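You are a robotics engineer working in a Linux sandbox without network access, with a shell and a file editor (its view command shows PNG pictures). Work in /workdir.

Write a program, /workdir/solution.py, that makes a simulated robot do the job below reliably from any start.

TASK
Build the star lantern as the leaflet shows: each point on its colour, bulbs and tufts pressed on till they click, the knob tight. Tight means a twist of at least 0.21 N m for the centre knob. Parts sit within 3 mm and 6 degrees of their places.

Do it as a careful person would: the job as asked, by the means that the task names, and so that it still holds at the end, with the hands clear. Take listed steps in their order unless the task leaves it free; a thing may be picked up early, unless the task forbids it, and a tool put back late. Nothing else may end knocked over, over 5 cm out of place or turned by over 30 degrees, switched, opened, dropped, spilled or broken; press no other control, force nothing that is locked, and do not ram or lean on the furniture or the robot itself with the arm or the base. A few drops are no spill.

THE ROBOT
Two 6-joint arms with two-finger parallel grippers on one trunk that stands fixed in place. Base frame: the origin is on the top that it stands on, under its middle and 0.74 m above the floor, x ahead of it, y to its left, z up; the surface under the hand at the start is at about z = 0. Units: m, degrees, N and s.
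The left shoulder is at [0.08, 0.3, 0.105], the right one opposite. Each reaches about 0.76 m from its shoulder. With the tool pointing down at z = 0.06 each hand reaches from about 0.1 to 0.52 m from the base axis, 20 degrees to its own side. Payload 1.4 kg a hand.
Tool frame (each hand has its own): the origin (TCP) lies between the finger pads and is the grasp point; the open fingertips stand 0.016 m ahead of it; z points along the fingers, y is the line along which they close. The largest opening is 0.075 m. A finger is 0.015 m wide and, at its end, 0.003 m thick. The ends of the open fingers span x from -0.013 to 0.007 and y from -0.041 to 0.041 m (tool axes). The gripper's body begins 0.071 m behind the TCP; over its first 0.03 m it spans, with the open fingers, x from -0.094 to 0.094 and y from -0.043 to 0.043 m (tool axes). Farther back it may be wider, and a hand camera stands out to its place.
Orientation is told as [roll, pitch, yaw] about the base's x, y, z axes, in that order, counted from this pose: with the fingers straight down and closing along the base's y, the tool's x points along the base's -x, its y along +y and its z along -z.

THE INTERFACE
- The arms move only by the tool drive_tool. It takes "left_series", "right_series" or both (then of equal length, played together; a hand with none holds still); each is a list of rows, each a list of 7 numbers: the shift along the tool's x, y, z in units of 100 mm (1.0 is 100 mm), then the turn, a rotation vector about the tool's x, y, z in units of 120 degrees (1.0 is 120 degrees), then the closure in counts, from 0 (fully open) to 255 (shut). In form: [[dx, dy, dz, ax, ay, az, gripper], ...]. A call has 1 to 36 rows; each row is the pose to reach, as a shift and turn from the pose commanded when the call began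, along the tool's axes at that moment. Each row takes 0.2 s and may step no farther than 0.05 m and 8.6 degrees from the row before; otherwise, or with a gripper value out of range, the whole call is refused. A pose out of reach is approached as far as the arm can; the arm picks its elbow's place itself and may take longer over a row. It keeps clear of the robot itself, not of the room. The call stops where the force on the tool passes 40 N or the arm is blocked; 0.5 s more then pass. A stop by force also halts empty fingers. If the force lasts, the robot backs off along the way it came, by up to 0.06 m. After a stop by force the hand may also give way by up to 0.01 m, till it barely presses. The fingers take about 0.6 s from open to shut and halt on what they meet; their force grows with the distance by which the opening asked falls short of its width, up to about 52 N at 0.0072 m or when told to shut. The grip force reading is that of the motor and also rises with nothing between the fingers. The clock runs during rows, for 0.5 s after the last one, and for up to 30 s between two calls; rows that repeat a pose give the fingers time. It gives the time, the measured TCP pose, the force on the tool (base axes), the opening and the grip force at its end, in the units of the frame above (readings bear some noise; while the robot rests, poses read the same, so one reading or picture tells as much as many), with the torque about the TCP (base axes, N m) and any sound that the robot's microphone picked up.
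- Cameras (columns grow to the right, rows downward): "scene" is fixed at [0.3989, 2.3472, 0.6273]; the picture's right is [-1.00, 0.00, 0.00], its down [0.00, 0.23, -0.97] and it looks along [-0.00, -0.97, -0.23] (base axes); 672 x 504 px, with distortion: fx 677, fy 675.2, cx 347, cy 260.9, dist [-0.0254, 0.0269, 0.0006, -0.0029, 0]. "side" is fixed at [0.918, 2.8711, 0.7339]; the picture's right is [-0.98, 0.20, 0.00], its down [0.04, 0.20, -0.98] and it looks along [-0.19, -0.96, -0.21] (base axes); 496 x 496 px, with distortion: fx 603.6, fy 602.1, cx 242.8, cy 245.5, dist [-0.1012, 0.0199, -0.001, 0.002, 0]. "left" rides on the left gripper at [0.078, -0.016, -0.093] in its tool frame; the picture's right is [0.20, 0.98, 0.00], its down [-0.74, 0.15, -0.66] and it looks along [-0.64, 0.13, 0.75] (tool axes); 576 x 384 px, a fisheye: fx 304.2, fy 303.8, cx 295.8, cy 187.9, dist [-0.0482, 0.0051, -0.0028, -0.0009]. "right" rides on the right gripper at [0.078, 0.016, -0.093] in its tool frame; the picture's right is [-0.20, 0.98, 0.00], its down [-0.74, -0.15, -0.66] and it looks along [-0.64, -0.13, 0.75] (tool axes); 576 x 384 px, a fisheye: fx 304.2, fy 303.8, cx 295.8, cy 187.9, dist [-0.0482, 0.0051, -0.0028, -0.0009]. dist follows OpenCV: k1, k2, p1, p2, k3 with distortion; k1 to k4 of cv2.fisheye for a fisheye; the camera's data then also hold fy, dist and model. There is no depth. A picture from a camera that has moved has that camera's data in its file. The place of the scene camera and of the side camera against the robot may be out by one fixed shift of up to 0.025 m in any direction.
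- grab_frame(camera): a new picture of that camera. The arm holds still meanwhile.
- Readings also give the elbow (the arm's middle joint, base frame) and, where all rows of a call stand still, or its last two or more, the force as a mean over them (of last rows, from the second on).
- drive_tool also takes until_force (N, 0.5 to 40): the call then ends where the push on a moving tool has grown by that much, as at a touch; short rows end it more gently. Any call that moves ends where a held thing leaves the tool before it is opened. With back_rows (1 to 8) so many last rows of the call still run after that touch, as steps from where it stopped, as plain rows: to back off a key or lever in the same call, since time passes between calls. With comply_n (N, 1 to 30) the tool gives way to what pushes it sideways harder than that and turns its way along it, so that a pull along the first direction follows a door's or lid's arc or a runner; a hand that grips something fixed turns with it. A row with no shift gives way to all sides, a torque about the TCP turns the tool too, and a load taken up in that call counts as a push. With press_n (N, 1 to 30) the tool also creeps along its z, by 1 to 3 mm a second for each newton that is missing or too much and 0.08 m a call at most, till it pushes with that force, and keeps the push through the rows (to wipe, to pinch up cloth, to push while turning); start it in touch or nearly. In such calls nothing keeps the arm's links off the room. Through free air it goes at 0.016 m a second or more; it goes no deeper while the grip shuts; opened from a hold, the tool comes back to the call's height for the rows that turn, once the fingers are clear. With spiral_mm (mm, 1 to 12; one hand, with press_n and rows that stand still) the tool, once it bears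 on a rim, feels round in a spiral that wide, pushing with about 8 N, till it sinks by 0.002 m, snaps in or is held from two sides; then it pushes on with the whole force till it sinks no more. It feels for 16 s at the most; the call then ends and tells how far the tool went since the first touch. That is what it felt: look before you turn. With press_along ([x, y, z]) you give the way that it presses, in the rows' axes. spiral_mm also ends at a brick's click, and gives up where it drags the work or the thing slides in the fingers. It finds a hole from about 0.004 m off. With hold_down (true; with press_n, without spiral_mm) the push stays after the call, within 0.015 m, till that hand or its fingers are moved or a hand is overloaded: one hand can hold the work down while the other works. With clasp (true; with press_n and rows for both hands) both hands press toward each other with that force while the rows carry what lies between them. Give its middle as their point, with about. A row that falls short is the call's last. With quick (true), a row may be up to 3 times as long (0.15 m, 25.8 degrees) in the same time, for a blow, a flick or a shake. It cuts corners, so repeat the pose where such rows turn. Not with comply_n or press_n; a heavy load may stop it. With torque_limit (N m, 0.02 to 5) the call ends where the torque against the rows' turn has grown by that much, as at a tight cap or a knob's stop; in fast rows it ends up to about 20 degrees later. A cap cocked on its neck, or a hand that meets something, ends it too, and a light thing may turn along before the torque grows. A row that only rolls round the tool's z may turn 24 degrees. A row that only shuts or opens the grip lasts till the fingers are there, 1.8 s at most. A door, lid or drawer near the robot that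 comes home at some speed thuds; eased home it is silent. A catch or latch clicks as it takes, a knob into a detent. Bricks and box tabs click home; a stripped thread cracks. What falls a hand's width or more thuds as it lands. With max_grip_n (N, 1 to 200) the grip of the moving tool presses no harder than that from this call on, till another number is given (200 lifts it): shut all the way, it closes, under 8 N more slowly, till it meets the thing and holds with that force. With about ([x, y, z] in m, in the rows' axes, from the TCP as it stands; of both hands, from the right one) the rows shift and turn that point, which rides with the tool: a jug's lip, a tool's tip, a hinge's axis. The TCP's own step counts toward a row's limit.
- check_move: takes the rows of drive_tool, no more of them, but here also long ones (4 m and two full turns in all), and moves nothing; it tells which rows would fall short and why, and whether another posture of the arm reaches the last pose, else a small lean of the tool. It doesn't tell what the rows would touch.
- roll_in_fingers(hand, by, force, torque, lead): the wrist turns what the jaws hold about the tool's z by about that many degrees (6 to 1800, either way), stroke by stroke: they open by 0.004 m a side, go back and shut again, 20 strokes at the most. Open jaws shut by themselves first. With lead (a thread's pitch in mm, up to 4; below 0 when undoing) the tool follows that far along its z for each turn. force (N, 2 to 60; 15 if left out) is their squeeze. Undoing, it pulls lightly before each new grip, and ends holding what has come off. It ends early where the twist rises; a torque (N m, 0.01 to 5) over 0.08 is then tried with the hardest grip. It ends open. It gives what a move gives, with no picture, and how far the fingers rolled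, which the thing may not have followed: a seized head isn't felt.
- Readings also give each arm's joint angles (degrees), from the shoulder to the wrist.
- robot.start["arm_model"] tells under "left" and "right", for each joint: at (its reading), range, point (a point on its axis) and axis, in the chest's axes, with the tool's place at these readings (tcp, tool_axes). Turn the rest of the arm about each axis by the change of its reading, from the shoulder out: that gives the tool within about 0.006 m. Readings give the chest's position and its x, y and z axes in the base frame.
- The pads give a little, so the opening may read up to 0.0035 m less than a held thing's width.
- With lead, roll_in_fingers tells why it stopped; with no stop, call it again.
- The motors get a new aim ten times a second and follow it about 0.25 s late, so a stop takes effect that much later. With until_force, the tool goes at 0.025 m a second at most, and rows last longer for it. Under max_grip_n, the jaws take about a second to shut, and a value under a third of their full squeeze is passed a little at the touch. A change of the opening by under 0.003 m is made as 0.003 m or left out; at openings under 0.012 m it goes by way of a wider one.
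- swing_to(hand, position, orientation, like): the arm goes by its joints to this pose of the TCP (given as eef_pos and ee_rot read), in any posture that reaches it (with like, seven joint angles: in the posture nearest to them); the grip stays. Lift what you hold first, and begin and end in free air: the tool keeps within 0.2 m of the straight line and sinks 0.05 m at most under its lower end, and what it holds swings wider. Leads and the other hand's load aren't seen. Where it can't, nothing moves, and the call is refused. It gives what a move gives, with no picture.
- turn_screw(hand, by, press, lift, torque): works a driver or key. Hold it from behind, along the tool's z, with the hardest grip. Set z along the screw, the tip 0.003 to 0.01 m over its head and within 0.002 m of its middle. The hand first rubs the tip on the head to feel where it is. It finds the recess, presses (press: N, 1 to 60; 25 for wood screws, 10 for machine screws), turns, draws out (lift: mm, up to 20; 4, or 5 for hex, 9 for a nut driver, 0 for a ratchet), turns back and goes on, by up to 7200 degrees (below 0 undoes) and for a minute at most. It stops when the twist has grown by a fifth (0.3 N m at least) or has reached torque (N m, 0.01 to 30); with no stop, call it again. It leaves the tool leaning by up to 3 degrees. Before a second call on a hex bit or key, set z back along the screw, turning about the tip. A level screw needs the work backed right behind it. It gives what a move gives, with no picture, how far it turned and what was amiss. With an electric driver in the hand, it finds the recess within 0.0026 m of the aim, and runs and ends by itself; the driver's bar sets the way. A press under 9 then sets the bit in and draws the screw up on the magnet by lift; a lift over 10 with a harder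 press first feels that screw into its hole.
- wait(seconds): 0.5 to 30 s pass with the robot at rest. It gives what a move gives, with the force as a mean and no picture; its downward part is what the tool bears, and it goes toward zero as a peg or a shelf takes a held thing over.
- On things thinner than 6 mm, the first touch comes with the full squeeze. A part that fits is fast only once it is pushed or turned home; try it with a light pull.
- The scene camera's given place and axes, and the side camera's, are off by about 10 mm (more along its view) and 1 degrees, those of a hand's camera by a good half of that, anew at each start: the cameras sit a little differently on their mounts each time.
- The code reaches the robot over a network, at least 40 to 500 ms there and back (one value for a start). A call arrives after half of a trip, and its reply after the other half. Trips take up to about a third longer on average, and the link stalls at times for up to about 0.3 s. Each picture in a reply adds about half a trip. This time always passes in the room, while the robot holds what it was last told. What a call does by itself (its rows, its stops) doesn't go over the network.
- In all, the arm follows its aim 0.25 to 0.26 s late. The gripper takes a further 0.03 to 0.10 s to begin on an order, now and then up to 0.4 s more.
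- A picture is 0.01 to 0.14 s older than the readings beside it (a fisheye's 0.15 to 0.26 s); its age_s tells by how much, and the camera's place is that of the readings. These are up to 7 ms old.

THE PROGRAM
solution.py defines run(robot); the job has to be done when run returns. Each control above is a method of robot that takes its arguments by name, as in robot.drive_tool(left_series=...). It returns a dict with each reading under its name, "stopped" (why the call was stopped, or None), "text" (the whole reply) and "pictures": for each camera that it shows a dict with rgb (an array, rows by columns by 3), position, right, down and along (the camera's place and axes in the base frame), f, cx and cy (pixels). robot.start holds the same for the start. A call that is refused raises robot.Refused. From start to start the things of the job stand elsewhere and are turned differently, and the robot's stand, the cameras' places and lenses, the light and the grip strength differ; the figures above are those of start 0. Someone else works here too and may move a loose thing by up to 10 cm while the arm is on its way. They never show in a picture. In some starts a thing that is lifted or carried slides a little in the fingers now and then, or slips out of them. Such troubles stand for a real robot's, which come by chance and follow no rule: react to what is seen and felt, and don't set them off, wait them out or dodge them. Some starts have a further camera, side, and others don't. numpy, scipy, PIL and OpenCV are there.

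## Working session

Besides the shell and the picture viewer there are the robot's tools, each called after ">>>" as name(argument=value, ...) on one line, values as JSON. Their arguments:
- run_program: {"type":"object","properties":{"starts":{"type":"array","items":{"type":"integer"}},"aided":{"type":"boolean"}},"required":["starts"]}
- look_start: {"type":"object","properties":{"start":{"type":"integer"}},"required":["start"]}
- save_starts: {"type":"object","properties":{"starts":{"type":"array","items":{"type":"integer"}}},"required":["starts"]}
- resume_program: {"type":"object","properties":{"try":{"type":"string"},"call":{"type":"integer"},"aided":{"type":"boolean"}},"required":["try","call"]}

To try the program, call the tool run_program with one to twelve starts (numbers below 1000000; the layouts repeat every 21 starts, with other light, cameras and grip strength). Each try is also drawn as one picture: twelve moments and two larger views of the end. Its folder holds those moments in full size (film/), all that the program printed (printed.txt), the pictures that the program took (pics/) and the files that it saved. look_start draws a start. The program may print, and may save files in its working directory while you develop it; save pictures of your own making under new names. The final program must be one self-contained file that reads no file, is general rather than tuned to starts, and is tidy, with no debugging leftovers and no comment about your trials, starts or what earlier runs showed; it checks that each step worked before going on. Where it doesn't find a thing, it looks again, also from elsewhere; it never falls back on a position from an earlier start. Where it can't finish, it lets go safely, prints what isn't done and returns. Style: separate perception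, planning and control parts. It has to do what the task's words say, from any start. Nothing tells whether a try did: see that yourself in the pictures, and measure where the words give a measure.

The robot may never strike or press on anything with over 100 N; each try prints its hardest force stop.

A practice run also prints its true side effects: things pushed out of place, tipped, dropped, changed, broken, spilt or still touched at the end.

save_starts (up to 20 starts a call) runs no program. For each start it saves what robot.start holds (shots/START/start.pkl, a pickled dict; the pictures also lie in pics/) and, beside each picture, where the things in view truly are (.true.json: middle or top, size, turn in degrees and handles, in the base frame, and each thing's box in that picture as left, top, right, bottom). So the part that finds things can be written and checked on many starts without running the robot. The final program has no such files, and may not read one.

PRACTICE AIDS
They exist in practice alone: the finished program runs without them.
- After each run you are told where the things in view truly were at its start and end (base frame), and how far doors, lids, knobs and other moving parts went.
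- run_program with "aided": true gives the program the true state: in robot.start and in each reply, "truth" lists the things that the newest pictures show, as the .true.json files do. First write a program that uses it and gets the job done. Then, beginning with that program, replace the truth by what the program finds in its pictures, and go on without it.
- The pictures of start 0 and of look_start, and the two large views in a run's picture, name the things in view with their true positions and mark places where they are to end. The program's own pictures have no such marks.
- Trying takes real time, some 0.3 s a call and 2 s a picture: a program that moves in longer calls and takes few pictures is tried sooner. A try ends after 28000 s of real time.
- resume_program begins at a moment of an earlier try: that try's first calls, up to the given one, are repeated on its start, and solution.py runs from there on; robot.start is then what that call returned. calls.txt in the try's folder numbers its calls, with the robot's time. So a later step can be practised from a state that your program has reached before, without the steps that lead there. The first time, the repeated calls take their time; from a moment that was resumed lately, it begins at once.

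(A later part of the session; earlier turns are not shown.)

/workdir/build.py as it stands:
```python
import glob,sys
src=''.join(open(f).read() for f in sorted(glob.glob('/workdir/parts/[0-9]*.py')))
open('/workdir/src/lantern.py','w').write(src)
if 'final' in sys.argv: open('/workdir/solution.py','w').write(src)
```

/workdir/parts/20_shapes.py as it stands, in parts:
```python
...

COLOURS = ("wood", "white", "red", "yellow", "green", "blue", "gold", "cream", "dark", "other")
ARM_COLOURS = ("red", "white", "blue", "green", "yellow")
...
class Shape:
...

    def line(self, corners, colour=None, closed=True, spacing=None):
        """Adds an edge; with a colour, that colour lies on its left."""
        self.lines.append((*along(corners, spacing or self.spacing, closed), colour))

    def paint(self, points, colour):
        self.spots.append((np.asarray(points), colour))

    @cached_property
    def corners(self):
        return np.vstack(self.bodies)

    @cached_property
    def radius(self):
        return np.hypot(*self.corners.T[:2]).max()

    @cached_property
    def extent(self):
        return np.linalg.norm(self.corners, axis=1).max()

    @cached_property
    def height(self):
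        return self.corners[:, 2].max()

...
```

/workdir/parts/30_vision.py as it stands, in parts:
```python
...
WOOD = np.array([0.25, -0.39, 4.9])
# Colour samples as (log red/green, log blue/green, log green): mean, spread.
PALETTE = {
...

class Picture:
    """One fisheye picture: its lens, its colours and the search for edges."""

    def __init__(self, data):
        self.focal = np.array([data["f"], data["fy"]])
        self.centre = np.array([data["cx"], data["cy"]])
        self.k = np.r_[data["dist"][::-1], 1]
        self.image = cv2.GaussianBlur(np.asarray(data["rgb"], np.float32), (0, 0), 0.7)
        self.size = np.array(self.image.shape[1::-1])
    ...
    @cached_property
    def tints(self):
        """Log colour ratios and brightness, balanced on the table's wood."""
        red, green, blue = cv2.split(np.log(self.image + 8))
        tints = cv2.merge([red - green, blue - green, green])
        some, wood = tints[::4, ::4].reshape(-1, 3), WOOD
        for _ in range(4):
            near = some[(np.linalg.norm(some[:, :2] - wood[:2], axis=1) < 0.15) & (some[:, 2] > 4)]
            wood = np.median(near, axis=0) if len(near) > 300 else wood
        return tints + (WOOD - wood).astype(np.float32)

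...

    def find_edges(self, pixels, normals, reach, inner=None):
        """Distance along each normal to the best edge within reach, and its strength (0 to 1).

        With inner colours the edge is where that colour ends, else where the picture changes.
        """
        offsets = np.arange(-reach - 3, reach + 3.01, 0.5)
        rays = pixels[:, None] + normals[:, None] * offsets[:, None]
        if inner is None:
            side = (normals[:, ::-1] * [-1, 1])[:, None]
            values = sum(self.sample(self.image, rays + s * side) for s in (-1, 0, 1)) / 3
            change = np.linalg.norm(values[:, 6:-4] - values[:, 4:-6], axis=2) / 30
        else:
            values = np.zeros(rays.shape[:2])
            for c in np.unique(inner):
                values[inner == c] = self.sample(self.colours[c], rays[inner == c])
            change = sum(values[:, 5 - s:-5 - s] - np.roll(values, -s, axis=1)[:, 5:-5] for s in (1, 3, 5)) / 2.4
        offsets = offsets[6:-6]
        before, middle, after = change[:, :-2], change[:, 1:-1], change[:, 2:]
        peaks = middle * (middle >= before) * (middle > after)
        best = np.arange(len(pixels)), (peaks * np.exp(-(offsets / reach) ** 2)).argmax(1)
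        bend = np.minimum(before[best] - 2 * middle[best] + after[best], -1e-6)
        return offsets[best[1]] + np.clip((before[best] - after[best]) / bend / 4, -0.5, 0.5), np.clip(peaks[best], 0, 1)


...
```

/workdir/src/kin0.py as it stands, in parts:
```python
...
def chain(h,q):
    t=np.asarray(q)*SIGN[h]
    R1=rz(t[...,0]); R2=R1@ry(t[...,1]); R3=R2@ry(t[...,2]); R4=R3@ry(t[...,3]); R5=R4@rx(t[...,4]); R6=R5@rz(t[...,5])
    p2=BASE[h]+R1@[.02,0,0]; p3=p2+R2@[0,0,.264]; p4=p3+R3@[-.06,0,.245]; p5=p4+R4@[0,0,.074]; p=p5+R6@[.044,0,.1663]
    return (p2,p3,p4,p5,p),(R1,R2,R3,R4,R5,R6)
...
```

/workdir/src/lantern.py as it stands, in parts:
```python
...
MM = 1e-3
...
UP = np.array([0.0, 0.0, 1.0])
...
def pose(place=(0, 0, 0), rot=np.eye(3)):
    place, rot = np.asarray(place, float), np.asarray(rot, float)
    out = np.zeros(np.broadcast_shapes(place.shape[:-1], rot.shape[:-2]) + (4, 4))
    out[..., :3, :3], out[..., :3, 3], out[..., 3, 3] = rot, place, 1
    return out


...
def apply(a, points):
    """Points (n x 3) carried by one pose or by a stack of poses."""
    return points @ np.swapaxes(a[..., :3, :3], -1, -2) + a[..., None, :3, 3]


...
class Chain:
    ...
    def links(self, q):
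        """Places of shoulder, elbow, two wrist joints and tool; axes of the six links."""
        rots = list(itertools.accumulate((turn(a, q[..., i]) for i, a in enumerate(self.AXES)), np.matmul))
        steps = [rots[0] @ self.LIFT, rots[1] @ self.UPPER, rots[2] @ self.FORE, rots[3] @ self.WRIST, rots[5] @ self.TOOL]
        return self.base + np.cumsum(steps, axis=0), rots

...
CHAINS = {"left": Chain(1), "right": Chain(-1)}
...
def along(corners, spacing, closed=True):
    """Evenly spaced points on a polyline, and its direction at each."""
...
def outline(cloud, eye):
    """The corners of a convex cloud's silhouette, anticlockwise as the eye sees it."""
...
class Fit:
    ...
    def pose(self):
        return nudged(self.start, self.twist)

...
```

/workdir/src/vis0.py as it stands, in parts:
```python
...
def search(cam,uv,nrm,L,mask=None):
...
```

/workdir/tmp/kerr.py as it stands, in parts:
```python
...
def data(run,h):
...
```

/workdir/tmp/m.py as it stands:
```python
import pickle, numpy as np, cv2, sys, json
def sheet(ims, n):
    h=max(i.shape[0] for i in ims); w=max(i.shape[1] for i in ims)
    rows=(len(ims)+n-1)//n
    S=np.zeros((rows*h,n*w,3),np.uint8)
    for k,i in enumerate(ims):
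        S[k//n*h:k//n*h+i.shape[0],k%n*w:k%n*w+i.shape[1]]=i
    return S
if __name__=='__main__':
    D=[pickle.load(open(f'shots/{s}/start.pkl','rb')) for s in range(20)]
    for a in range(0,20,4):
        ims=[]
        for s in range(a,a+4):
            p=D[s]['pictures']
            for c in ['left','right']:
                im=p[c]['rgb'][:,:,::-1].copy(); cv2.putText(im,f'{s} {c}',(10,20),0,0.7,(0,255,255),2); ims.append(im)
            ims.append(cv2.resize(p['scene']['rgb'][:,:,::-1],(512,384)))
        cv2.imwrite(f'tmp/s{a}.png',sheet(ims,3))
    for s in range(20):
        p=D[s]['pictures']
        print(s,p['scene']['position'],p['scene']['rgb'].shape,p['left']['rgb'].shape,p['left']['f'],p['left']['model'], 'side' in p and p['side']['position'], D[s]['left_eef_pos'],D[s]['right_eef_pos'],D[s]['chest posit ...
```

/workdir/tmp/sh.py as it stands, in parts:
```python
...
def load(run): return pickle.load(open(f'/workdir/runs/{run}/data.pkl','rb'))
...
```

View /workdir/tmp/a.png

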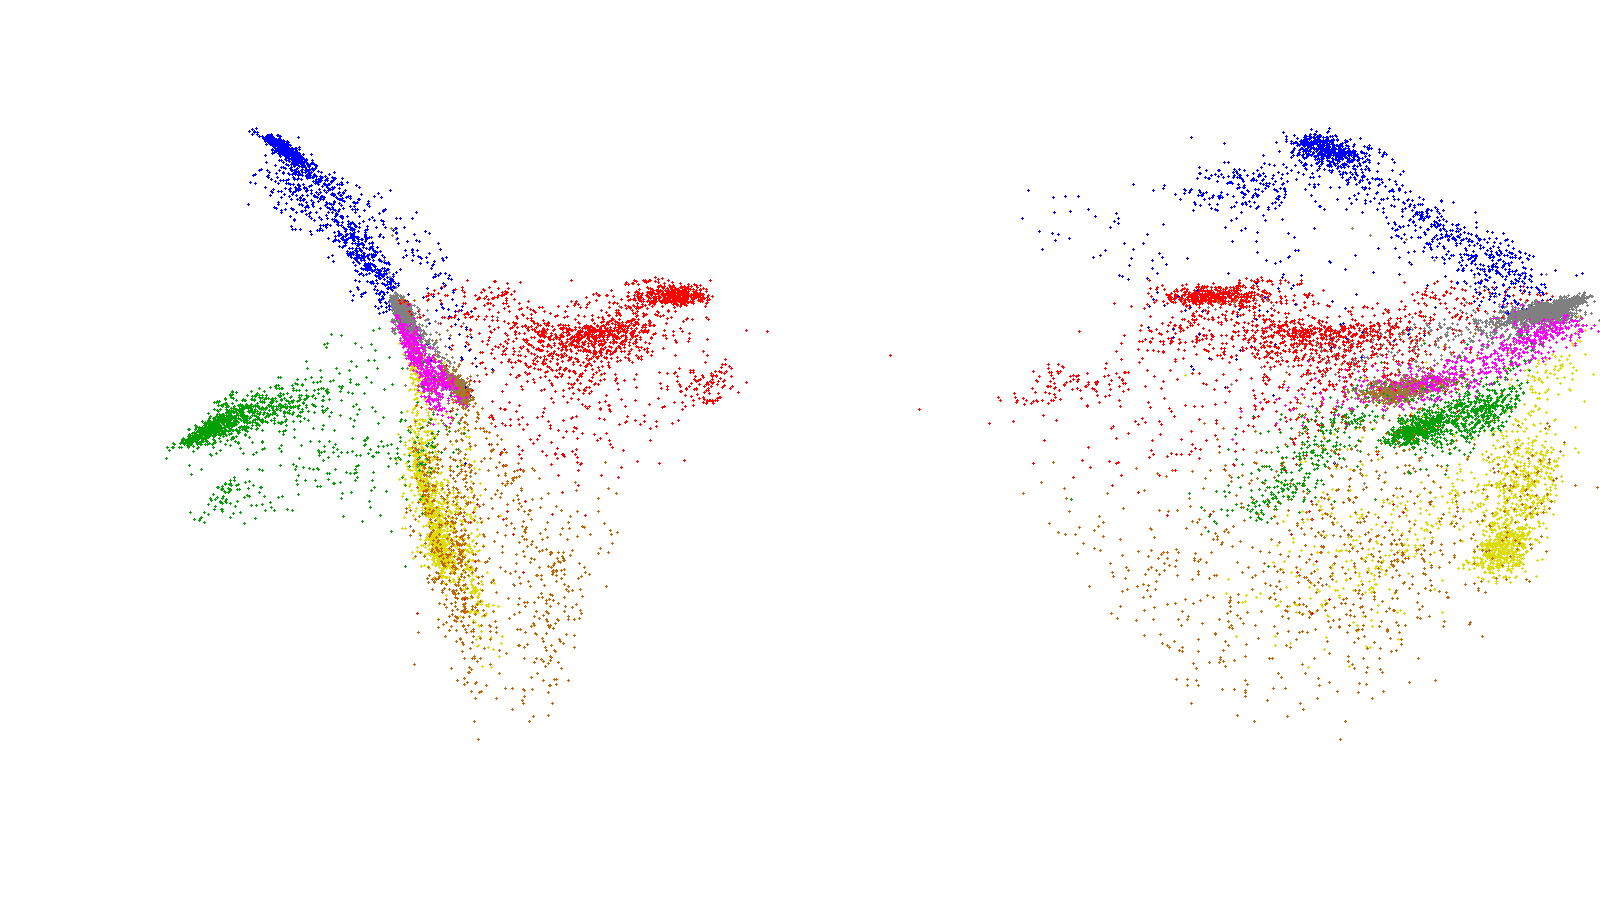

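```bash
cd /workdir && python - <<'E'
p='parts/20_shapes.py'; s=open(p).read()
s=s.replace('COLOURS = ("wood", "white", "red", "yellow", "green", "blue", "gold", "cream", "dark", "other")','COLOURS = ("wood", "white", "red", "yellow", "green", "blue", "dark")')
s=s.replace('"cream"','"white"').replace('"gold"','"yellow"')
open(p,'w').write(s)
p='parts/30_vision.py'; s=open(p).read()
a=s.index('# Colour samples'); b=s.index('class Picture')
s=s[:a]+'''# A colour is a product of ramps over (log red/green, log blue/green, log green, raw brightness):
# their weights, the value where the ramp is 0 and the value where it is 1.
COLOUR_RULES = {
    "wood": [((1, 0, 0, 0), 0.14, 0.2), ((1, 0.6, 0, 0), 0.18, 0.1), ((0.9, 1, 0, 0), -0.32, -0.24), ((0, 0, 1, 0), 3.8, 4.2)],
    "white": [((1, 0, 0, 0), 0.2, 0.13), ((1, 0, 0, 0), -0.16, -0.08), ((0, 1, 0, 0), -0.58, -0.44),
              ((0, 1, 0, 0), 0.14, 0.06), ((0, 0, 1, 0), 4.2, 4.6)],
    "red": [((1, 0.6, 0, 0), 0.14, 0.3), ((1, 0, 0, 0), 0.1, 0.25)],
    "yellow": [((0.9, 1, 0, 0), -0.22, -0.37), ((1, 0, 0, 0), -0.1, 0)],
    "green": [((1, 0, 0, 0), -0.08, -0.22), ((0, 1, 0, 0), -0.08, -0.22)],
    "blue": [((0, 1, 0, 0), 0.03, 0.13), ((-0.3, 1, 0, 0), 0, 0.1), ((0, 0, 0, 1), 40, 60)],
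    "dark": [((0, 0, 0, 1), 115, 45)],
}


'''+s[b:]
a=s.index('    @cached_property\n    def colours'); b=s.index('    def find_edges')
s=s[:a]+'''    @cached_property
    def colours(self):
        """For each name in COLOURS, how much every pixel has of it (0 to 1)."""
        tints = np.dstack([self.tints(), self.image.max(2)])
        return np.array([np.prod([np.clip((tints @ np.float32(w) - zero) / (full - zero), 0, 1)
                                  for w, zero, full in COLOUR_RULES[name]], axis=0) for name in COLOURS])

'''+s[b:]
s=s.replace("    @cached_property\n    def tints","    def tints")
open(p,'w').write(s)
E
python build.py; cd tmp; cat > seg.py <<'E'
from off import *
BGR=np.array([(60,120,160),(255,255,255),(0,0,255),(0,255,255),(0,200,0),(255,0,0),(40,40,40)],np.float32)
def seg(pic):
    c=pic.colours.copy(); c[-1]*=1-c[:-1].max(0); t=c.sum(0)
    return ((np.einsum('kij,kc->ijc',c,BGR)+np.clip(1-t,0,1)[...,None]*np.array([200,0,200]))/np.maximum(t,1)[...,None]).astype(np.uint8)
if __name__=='__main__':
    ims=[]
    for s,h in [(3,'left'),(7,'right'),(9,'right'),(10,'left'),(12,'right'),(16,'left'),(18,'left'),(20,'right')]:
        p=pickle.load(open(f'/workdir/shots/{s}/start.pkl','rb'))['pictures'][h]; pic=Picture(p); ims+=[p['rgb'][::-1,::-1,::-1],seg(pic)[::-1,::-1]]
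    cv2.imwrite('a.png',cv2.resize(sheet(ims,4),None,fx=.8,fy=.8,interpolation=cv2.INTER_AREA))
E
python seg.py; python off.py | grep -A1 006_
```

```text
006_start8 0.07592152886920506 [[0.747 0.832 0.894]
 [0.885 0.91  0.985]]
--
006_start2 0.07359747224383884 [[0.437 0.67  0.891]
 [0.64  0.889 0.974]]
--
006_start1 0.08045423030853271 [[0.829 0.834 0.873]
 [0.845 0.868 0.969]]
--
006_start5 0.06385447734441513 [[0.513 0.844 0.895]
 [0.914 0.929 1.   ]]
```

View /workdir/tmp/a.png

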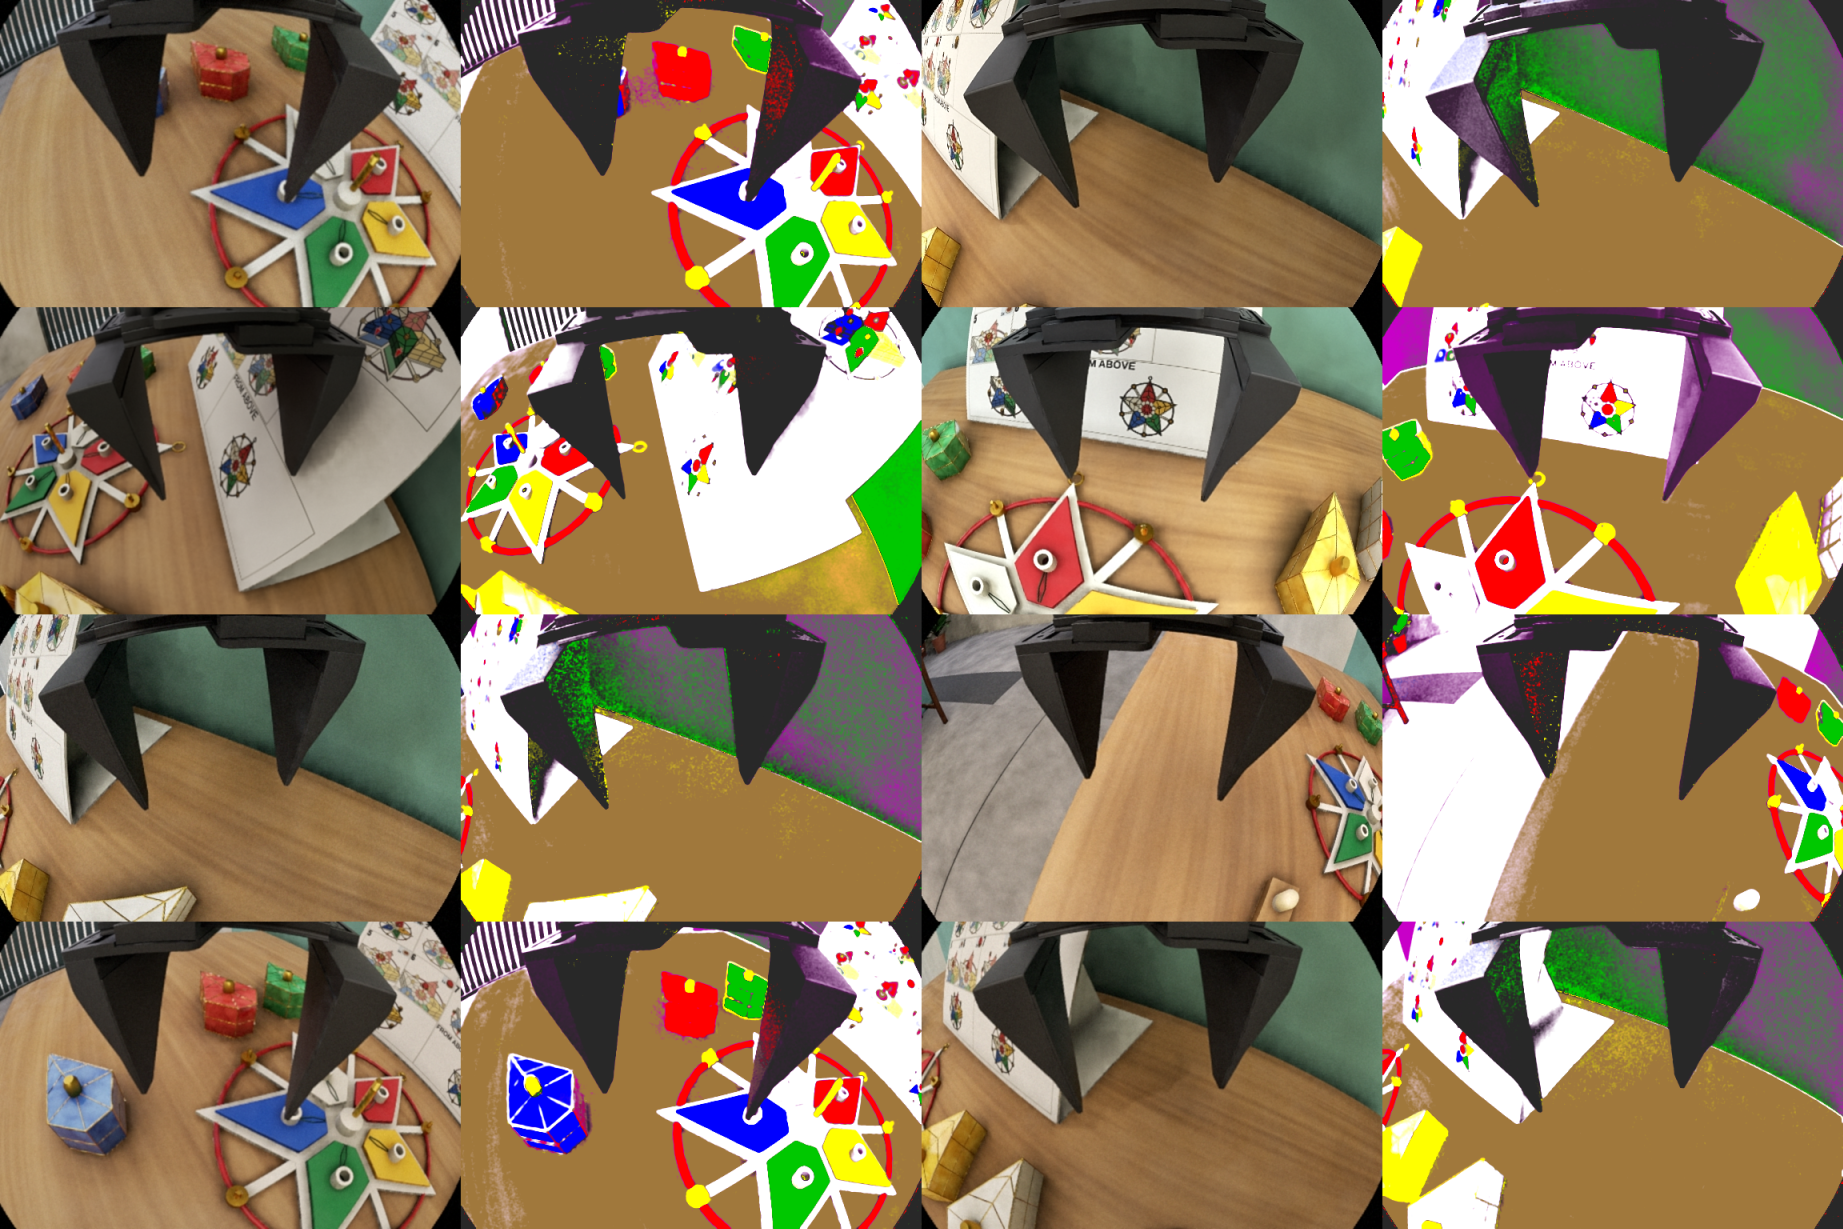

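```bash
cd /workdir; cat src/dev0.py; cat tmp/gather1.py | head -50; cat tmp/selfcol.py | head -40; cat solution.py | head -40
```

```text
from kin0 import *
import pickle
class Dev:
    def __init__(s,robot):
        s.robot=robot; s.r=robot.start; s.cmd={h:pose(s.r,h) for h in SIGN}; s.grip={h:0 for h in SIGN}; s.log=[]; s.pics=[]
    def q(s,h): return ik(h,*pose(s.r,h))[0]
    def qc(s,h): return ik(h,*s.cmd[h])[0]
    def rec(s,tag,r):
        s.r=r; s.log.append(dict(tag=tag,cmd={h:s.qc(h) for h in SIGN},r={k:v for k,v in r.items() if k!='pictures'}))
    def swing(s,h,p,R):
        r=s.robot.swing_to(hand=h,position=list(map(float,p)),orientation=list(map(float,to_rpy(R))))
        s.cmd[h]=(np.array(p),R); s.rec('swing',r); return r
    def rows(s,h,poses,grip=None,tag='',**kw):
        if grip is not None: s.grip[h]=grip
        for a in range(0,len(poses),36):
            p0,R0=s.cmd[h]; part=poses[a:a+36]
            rows=[list(map(float,np.r_[R0.T@(p-p0)*10,np.degrees(rv(R0.T@R))/120,s.grip[h]])) for p,R in part]
            r=s.robot.drive_tool(**{h+'_series':rows},**kw); s.cmd[h]=part[-1]; s.rec(tag,r)
            if r['stopped']: print('stopped',r['stopped']); break
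        return r
    def moveq(s,h,q,n=None,hold=0,**kw):
        q0=s.qc(h); 
        if n is None:
            P,R=fk(h,q0+(q-q0)*np.linspace(0,1,21)[:,None])
            d=np.linalg.norm(np.diff(P,axis=0),axis=1).max()*20/.04; a=np.linalg.norm(rv(R[:-1].transpose(0,2,1)@R[1:]),axis=1).max()*20/np.radians(7.5)
            n=int(max(d,a))+1
        P,R=fk(h,q0+(q-q0)*np.r_[np.linspace(0,1,n+1)[1:],[1]*hold][:,None])
        return s.rows(h,list(zip(P,R)),**kw)
    def move(s,h,p,R,**kw):
        q,ok=ik(h,np.array(p,float),R)
        if not ok: print('unreachable',p,np.degrees(q)); return None
        return s.moveq(h,q,**kw)
    def pic(s,h,tag=''):
        p=s.robot.grab_frame(camera=h)['pictures'][h]
        s.pics.append(dict(hand=h,tag=tag,pic=p,r={k:v for k,v in s.r.items() if k!='pictures'},cmd={k:s.qc(k) for k in SIGN})); return p
    def save(s): pickle.dump(dict(log=s.log,pics=s.pics),open('data.pkl','wb'))
def tilt(az,th,roll=0):
    return rz(np.radians(az))@ry(-np.radians(th))@rz(np.radians(roll))@DOWN
import sys,os; sys.path[:0]=['/workdir/src','/workdir/tmp']
from dev0 import *
from lay import things
TS=np.array([[0,0,.016,.005],[0,.04,.01,.008],[0,-.04,.01,.008],[-.07,.04,-.07,.025],[-.07,-.04,-.07,.025],[0,.04,-.07,.025],[0,-.04,-.07,.025],[-.044,0,-.12,.035],[-.044,0,-.17,.04],[.078,.016,-.093,.02],[.078,-.016,-.093,.02]])
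def balls(h,q):
    P,R=chain(h,q); c=P[4][:,None]+np.einsum('nij,kj->nki',R[5],TS[:,:3])
    a=np.stack([P[1],(P[1]+P[2])/2,P[2],P[3],P[3]+R[3]@[.06,0,0],P[3]-R[3]@[.06,0,0]],1)
    return np.concatenate([c,a],1),np.r_[TS[:,3],[.045]*6]
def run(robot):
    s=int(os.getcwd().split('start')[-1]); rng=np.random.default_rng(s)
    T=things(s%21); f=[t for t in T if t['name']=='star frame'][0]; a=np.radians(f['yaw']+90); X=np.array([np.cos(a),np.sin(a),0]); post=np.array([*f['centre'][:2],0])-.0235*X
    d=Dev(robot)
    def pic(h,tag):
        r=robot.grab_frame(camera=h); d.pics.append(dict(hand=h,tag=tag,pic=r['pictures'][h],truth=r.get('truth'),r={k:v for k,v in d.r.items() if k not in('pictures','truth')},cmd={k:d.qc(k) for k in SIGN}))
    def free(h,q):
        c,r=balls(h,q); o='left' if h=='right' else 'right'; co,ro=balls(o,d.qc(o)[None])
        lim=.17+np.clip(c[...,2]-.05,0,.3)*.3
        return ((c[...,2]-r>.085)&((c-post)@X+r<lim)&(np.hypot(c[...,0]+.02,c[...,1])-r>.1)&(np.linalg.norm(c[:,:,None]-co[0],axis=3)-r[:,None]-ro>.04).all(2)).all()
    for h in SIGN: pic(h,'start')
    park={h:([.2,.3*sg,.15],tilt(0,0)) for h,sg in(('left',1),('right',-1))}
    for h in SIGN: d.move(h,*park[h],hold=2); pic(h,'park')
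    main=min(SIGN,key=lambda h:np.linalg.norm((post-BASE[h])[:2]))
    for h in [main,'left' if main=='right' else 'right']:
        tg=[np.array([*t['centre'][:2],0]) for t in T if 'leaf' not in t['name'] and np.hypot(*(np.array(t['centre'])-BASE[h])[:2])<(.8 if h==main else .6)]
        n=0
        for it in range(20000):
            if n>=(56 if h==main else 30): break
            c=post+rng.normal(0,.04,3)*[1,1,0] if rng.random()<(.65 if h==main else .3) else tg[rng.integers(len(tg))]
            az=np.degrees(np.arctan2(*(c-BASE[h])[1::-1]))+rng.uniform(-1,1)*rng.choice([30,110]); R=tilt(az,rng.uniform(-20,55),rng.normal(0,8))
            look=R@[-np.sin(.4),0,np.cos(.4)]; p=c-look*rng.uniform(.2,.36)-R@[.078,0,-.093]
            q,ok=ik(h,p,R)
            if not ok or np.any(q<LO+.04) or np.any(q>HI-.04) or q[2]<np.radians(22): continue
            q0=d.qc(h)
            if not free(h,q0+(q-q0)*np.linspace(.1,1,15)[:,None]): continue
            d.grip[h]=int(rng.choice([0,0,60,120,160,200]))
            r=d.moveq(h,q,hold=3)
            if r['stopped']: d.save(); return
            pic(h,'view'); n+=1
        for it in range(3000):
            q=ik(h,np.array(park[h][0]),park[h][1])[0]; q0=d.qc(h); m=(q+q0)/2+rng.normal(0,.3*(it>0),6); t=np.linspace(.1,1,10)[:,None]
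            if np.all(m>LO) and np.all(m<HI) and m[2]>.4 and free(h,q0+(m-q0)*t) and free(h,m+(q-m)*t[:-2]): d.moveq(h,m); d.moveq(h,q); break
    d.save(); print(len(d.pics))
import sys,pickle,re,collections; sys.path[:0]=['tmp','src']
from kin0 import *
B=[];OK=[]
for s in (2,3):
    h,out=pickle.load(open(f'runs/007_start{s}/chk.pkl','rb'))
    for qs,t in out:
        m=re.search(r"\(row (\d+): the arm would meet the robot's body",t)
        if m: k=int(m[1])-1; B.append((h,(qs[k]+qs[k-1])/2)); OK.append((h,qs[k-1]))
        elif 'every' in t: OK.append((h,qs[-1]))
def sd(p,a,b):
    t=np.clip((p-a)@(b-a)/((b-a)@(b-a)),0,1); return np.linalg.norm(p-a-t*(b-a))
def feats(h,q):
    P,R=chain(h,q); sg=1 if h=='left' else -1
    cam=P[4]+R[5]@[.078,-.016*sg,-.093]
    f=dict(cam_base=sd(cam,BASE[h]*[1,1,0],BASE[h]),cam_up=sd(cam,P[0],P[1]),cam_mast=np.hypot(*cam[:2]),tcp_mast=np.hypot(*P[4][:2]),tcp_base=np.hypot(*(P[4]-BASE[h])[:2]))
    pl=[P[4]+R[5]@[x,y,-.075] for x in(-.094,.01) for y in(-.045,.045)]
    f['pl_mast']=min(np.hypot(*p[:2]) for p in pl); f['pl_base']=min(np.hypot(*(p-BASE[h])[:2]) for p in pl); f['z']=P[4][2]; f['camz']=cam[2]
    f['mot']=np.hypot(*(P[3]+R[3]@[-.07,0,0])[:2])
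    return f
if __name__=='__main__':
    print(list(feats(*B[0])))
    F=np.array([list(feats(*b).values()) for b in B]); G=np.array([list(feats(*b).values()) for b in OK])
    print('ok min',G.min(0).round(3)); print('ok 2%',np.percentile(G,2,0).round(3))
    rest=np.ones(len(F),bool)
    for name,col,th in [('cam_base',0,.08),('cam_up',1,.08),('pl_mast',5,.08),('cam_mast',2,.08),('tcp_mast',3,.09),('pl_base',6,.08),('tcp_base',4,.1)]:
        m=rest&(F[:,col]<th); print(name,m.sum(),np.percentile(F[m,col],[0,10,50,90,100]).round(3) if m.any() else ''); rest&=~m
    print(F[rest].round(3)[:20],rest.sum())
import sys,os; sys.path[:0]=['/workdir/src','/workdir/tmp']
from dev0 import *
import time
def run(robot):
    s=int(os.getcwd().split('start')[-1]); rng=np.random.default_rng(s)
    d=Dev(robot); h='left' if s%2 else 'right'; o='left' if h=='right' else 'right'; sg=1 if h=='left' else -1
    d.move(o,[.12,-.55*sg,.15],tilt(-70*sg,0),hold=2)
    d.move(h,[.25,.2*sg,.14],tilt(-20*sg,0),hold=2)
    out=[]; t0=time.time()
    while len(out)<450:
        if rng.random()<.5: p=np.array([rng.uniform(-.03,.2),sg*rng.uniform(-.1,.18),rng.uniform(.01,.16)])
        else:
            a=rng.uniform(-2,1)*sg; p=BASE[h]+rng.uniform(.08,.25)*np.array([np.cos(a),np.sin(a),0]); p[2]=rng.uniform(.01,.16)
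        az=np.degrees(np.arctan2(*(p-BASE[h])[1::-1]))+rng.uniform(-1,1)*rng.choice([30,110]); R=tilt(az,rng.uniform(-20,35))
        q,ok=ik(h,p,R)
        if not ok: continue
        q0=d.qc(h); qs=q0+(q-q0)*np.linspace(0,1,37)[1:,None]; P,RR=fk(h,qs); p0,R0=d.cmd[h]
        rows=[list(map(float,np.r_[R0.T@(p-p0)*10,np.degrees(rv(R0.T@R))/120,0])) for p,R in zip(P,RR)]
        try: r=robot.check_move(**{h+'_series':rows}); out.append((qs,r['text']))
        except robot.Refused as e: print(e)
        if len(out)<3: print({k:v for k,v in r.items()})
    print(time.time()-t0)
    pickle.dump((h,out),open('chk.pkl','wb'))
    # swing to where it stands
    for k in range(2):
        p,R=pose(d.r,h); t=d.r['t']; r=d.swing(h,p,R); print(r['t']-t,np.array(r[h+'_eef_pos'])-p,r['text'][-200:])
```

```bash
cd /workdir && ls start0 start0/pics; ls runs; python - <<'E'
import pickle
d=pickle.load(open('shots/0/start.pkl','rb')); print(d.keys()); print(d['text'][:1500])
E
```

```text
start0:
pics

start0/pics:
000_left.json
000_left.png
000_right.json
000_right.png
000_scene.json
000_scene.png
000_side.json
000_side.png
003_start0
004_start0
004_start3
005_start0
006_start1
006_start2
006_start5
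006_start8
007_start2
007_start3
dict_keys(['stopped', 'text', 't', 'left_eef_pos', 'left_ee_rot', 'left_wrist_force', 'left_wrist_torque', 'left_opening', 'left_grip_force', 'left_joint angles', 'left_elbow', 'right_eef_pos', 'right_ee_rot', 'right_wrist_force', 'right_wrist_torque', 'right_opening', 'right_grip_force', 'right_joint angles', 'right_elbow', 'chest position', 'chest axes', 'pictures', 'arm_model'])
t: 0.0
left_eef_pos: [0.3973, 0.2933, 0.1153]
left_ee_rot: [-0.8, 0.7, 0.5]
left_wrist_force: [-0.5, -1.2, 0.3]
left_wrist_torque: [0.02, -0.01, 0.02]
left_opening: 0.075
left_grip_force: 0.1
left_joint angles: [0.6, 25.2, 0.0, 76.1, 79.4, 89.2, 1.1]
left_elbow: [0.192, 0.2992, 0.3441]
right_eef_pos: [0.3969, -0.2942, 0.1222]
right_ee_rot: [0.7, 1.1, -0.4]
right_wrist_force: [0.1, 0.4, 0.5]
right_wrist_torque: [-0.01, -0.01, -0.01]
right_opening: 0.075
right_grip_force: 0.0
right_joint angles: [0.5, 25.6, 0.0, 74.0, 81.5, 89.3, 0.9]
right_elbow: [0.1941, -0.2988, 0.3431]
chest position: [0.0001, -0.0, 0.1052]
chest axes: [[1.0, 0.0, 0.0], [0.0, 1.0, 0.0], [0.0, 0.0, 1.0]]
```

```bash
cd /workdir && cat > parts/50_room.py <<'E'


# =============================================================================
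# Planning: free room and routes
# =============================================================================

# Balls that fill one finger, row by row: z, first and last x, distance from the pad, radius (mm).
FINGER_ROWS = ((11.5, -6, 6, 1.5, 2.5), (6, -10, 5, 2, 3), (-1, -16, 4, 3, 3.5), (-9, -22, 3, 4, 4.5),
               (-19, -29, 1, 6, 6.5), (-31, -38, -1, 9, 9), (-45, -48, -4, 12, 11.5), (-63, -80, -5, 14, 14))


def hand_balls(side, opening):
    """Balls (x, y, z, radius) that fill the hand, in the tool's axes."""
    balls = [(x, s * (opening / MM / 2 + y), z, r) for z, back, front, y, r in FINGER_ROWS for s in (-1, 1)
             for x in np.linspace(back, front, int((front - back) / (1.6 * r)) + 2)]
    balls += [(x, y, -84, 24) for x in (-72, -44, -12) for y in (-24, 24)]
    balls += [(-44, 0, -125, 33), (-44, 0, -165, 35), (79, -16 * side, -94, 19), (50, -10 * side, -112, 18), (12, 0, -120, 20)]
    return np.array(balls) * MM


def load_balls(thing, held):
    """Small balls on the underside of a thing that has the pose held in the tool's axes."""
    corners = thing.shape.corners
    rim = along(outline(corners * [1, 1, 0], UP), 12 * MM)[0]
    points = apply(held, np.vstack([rim, rim[::2] / 2]))
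    return np.c_[points, np.zeros(len(points))]


def arm_balls(chain, angles, carried):
    """Centres and radii of the balls that the tool carries, followed by those of the arm."""
    places, rots = chain.links(angles)
    motor = rots[3][..., 0] * 0.06
    arm = [places[3], places[3] + motor, places[3] - motor] + [places[1] + (places[2] - places[1]) * s for s in (1, 0.66, 0.33, 0)]
    centres = np.concatenate([apply(pose(places[4], rots[5]), carried[:, :3]), np.stack(arm, -2)], -2)
    return centres, np.r_[carried[:, 3], 0.04, 0.035, 0.035, 0.045, 0.04, 0.04, 0.05]


def from_segment(points, a, b):
    a, b = np.asarray(a, float)[..., None, :], np.asarray(b, float)[..., None, :]
    share = np.clip(((points - a) * (b - a)).sum(-1) / ((b - a) ** 2).sum(-1), 0, 1)
    return np.linalg.norm(points - a - share[..., None] * (b - a), axis=-1)
E
python build.py; cat > tmp/sc2.py <<'E'
import sys,pickle,re; sys.path[:0]=['/workdir/tmp','/workdir/src']
from lantern import *
from scipy.optimize import minimize
D=[]
for s in (2,3):
    h,out=pickle.load(open(f'/workdir/runs/007_start{s}/chk.pkl','rb')); ch=CHAINS[h]; B=[];OK=[]
    for qs,t in out:
        qs=qs*ch.sense; m=re.search(r"\(row (\d+): the arm would meet the robot's body",t)
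        if m: k=int(m[1])-1; B.append(qs[k]); OK.append(qs[k-1])
        elif 'every' in t: OK.append(qs[-1])
    q=np.array(B+OK); C,r=arm_balls(ch,q,hand_balls(ch.side,.075)); D.append((ch,C,r,ch.links(q)[0],np.r_[np.ones(len(B)),np.zeros(len(OK))]))
def clr(p):
    out=[]
    for ch,C,r,P,y in D:
        n=-4
        out.append(np.c_[(from_segment(C[:,:n],ch.base*[1,1,0]+[p[8],0,0],ch.base*[1,1,0]+[p[8],0,p[0]])-r[:n]).min(1)-p[1],(from_segment(C[:,:n],P[0],P[1])-r[:n]).min(1)-p[2],
          (from_segment(C,[p[7],0,-.05],[p[7],0,p[3]])-r).min(1)-p[4],(from_segment(C,[0,0,.05],[-p[6],0,.6])-r).min(1)-p[5]])
    return np.vstack(out)
y=np.concatenate([d[4] for d in D])
def f(p): c=clr(p).min(1); return np.log1p(np.exp(np.clip(np.where(y>0,c,-c)/.002,-30,30))).mean()
p=minimize(f,[.1,.055,.05,.06,.07,.03,.2,0.001,.001],method='Nelder-Mead',options=dict(maxfev=900,initial_simplex=np.array([.1,.055,.05,.06,.07,.03,.2,0.001,.001])+np.vstack([np.zeros(9),np.eye(9)*.015]))).x; print(p.round(3),f(p))
c=clr(p); w=c.argmin(1); m=c.min(1)
for k in range(4): print(k,(w==k).sum(),'blocked',np.percentile(m[(w==k)&(y>0)],[5,50,90,100]).round(3) if ((w==k)&(y>0)).any() else '','ok',np.percentile(m[(w==k)&(y==0)],[0,5,20]).round(3) if (w==k).any() else '')
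E
python tmp/sc2.py; python - <<'E'
import pickle
d=pickle.load(open('/workdir/runs/006_start8/data.pkl','rb')); print(d['log'][5]['r']['text'])
E
head -12 runs/006_start8/calls.txt | cut -c1-200; ls runs/006_start8/pics | head
```

```text
[ 0.126  0.021  0.039  0.055  0.05   0.028  0.18  -0.007  0.028] 0.510485498915342
0 8 blocked [-0.007 -0.002  0.001  0.002] ok [-0. -0.  0.]
1 613 blocked [-0.012  0.001  0.009  0.041] ok [-0.013 -0.006  0.005]
2 295 blocked [-0.011 -0.004  0.001  0.038] ok [-0.009  0.     0.005]
3 263 blocked [-0.015 -0.003  0.002  0.015] ok [-0.013 -0.001  0.003]
t: 23.4
left_eef_pos: [0.164, -0.0887, 0.13]
left_ee_rot: [14.1, -32.0, -104.9]
left_wrist_force: [1.4, -7.3, 1.9]
left_mean force: [2.19, -7.79, 2.76]
left_wrist_torque: [0.13, 0.06, 0.1]
left_opening: 0.0392
left_grip_force: 0.1
left_joint angles: [76.9, 5.9, 0.0, 101.7, 37.8, 88.5, -23.5]
left_elbow: [0.071, 0.2541, 0.3681]
right_eef_pos: [0.2022, -0.2985, 0.1517]
right_ee_rot: [0.7, -0.5, -0.2]
right_wrist_force: [2.3, 2.2, 1.9]
right_mean force: [2.05, 2.12, 2.33]
right_wrist_torque: [0.06, -0.04, -0.04]
right_opening: 0.075
right_grip_force: 0.1
right_joint angles: [-0.2, -18.8, 0.0, 114.0, 84.3, 89.3, 0.0]
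right_elbow: [-0.0049, -0.3002, 0.355]
left joints allow a turn about the tool's z of: [90.0, -150.0]
chest position: [-0.0001, -0.0001, 0.105]
chest axes: [[1.0, 0.0, 0.0], [0.0, 1.0, 0.0], [0.0, 0.0, 1.0]]
1 0.2 s grab_frame
2 0.7 s grab_frame
3 3.3 s drive_tool
4 3.6 s grab_frame
5 6.2 s drive_tool
6 6.5 s grab_frame
7 10.8 s drive_tool
8 11.1 s grab_frame
9 15.3 s drive_tool
10 15.6 s grab_frame
11 18.2 s drive_tool
12 18.5 s grab_frame
000_left.json
000_left.png
000_right.json
000_right.png
000_scene.json
000_scene.png
000_side.json
000_side.png
001_left.json
001_left.png
```

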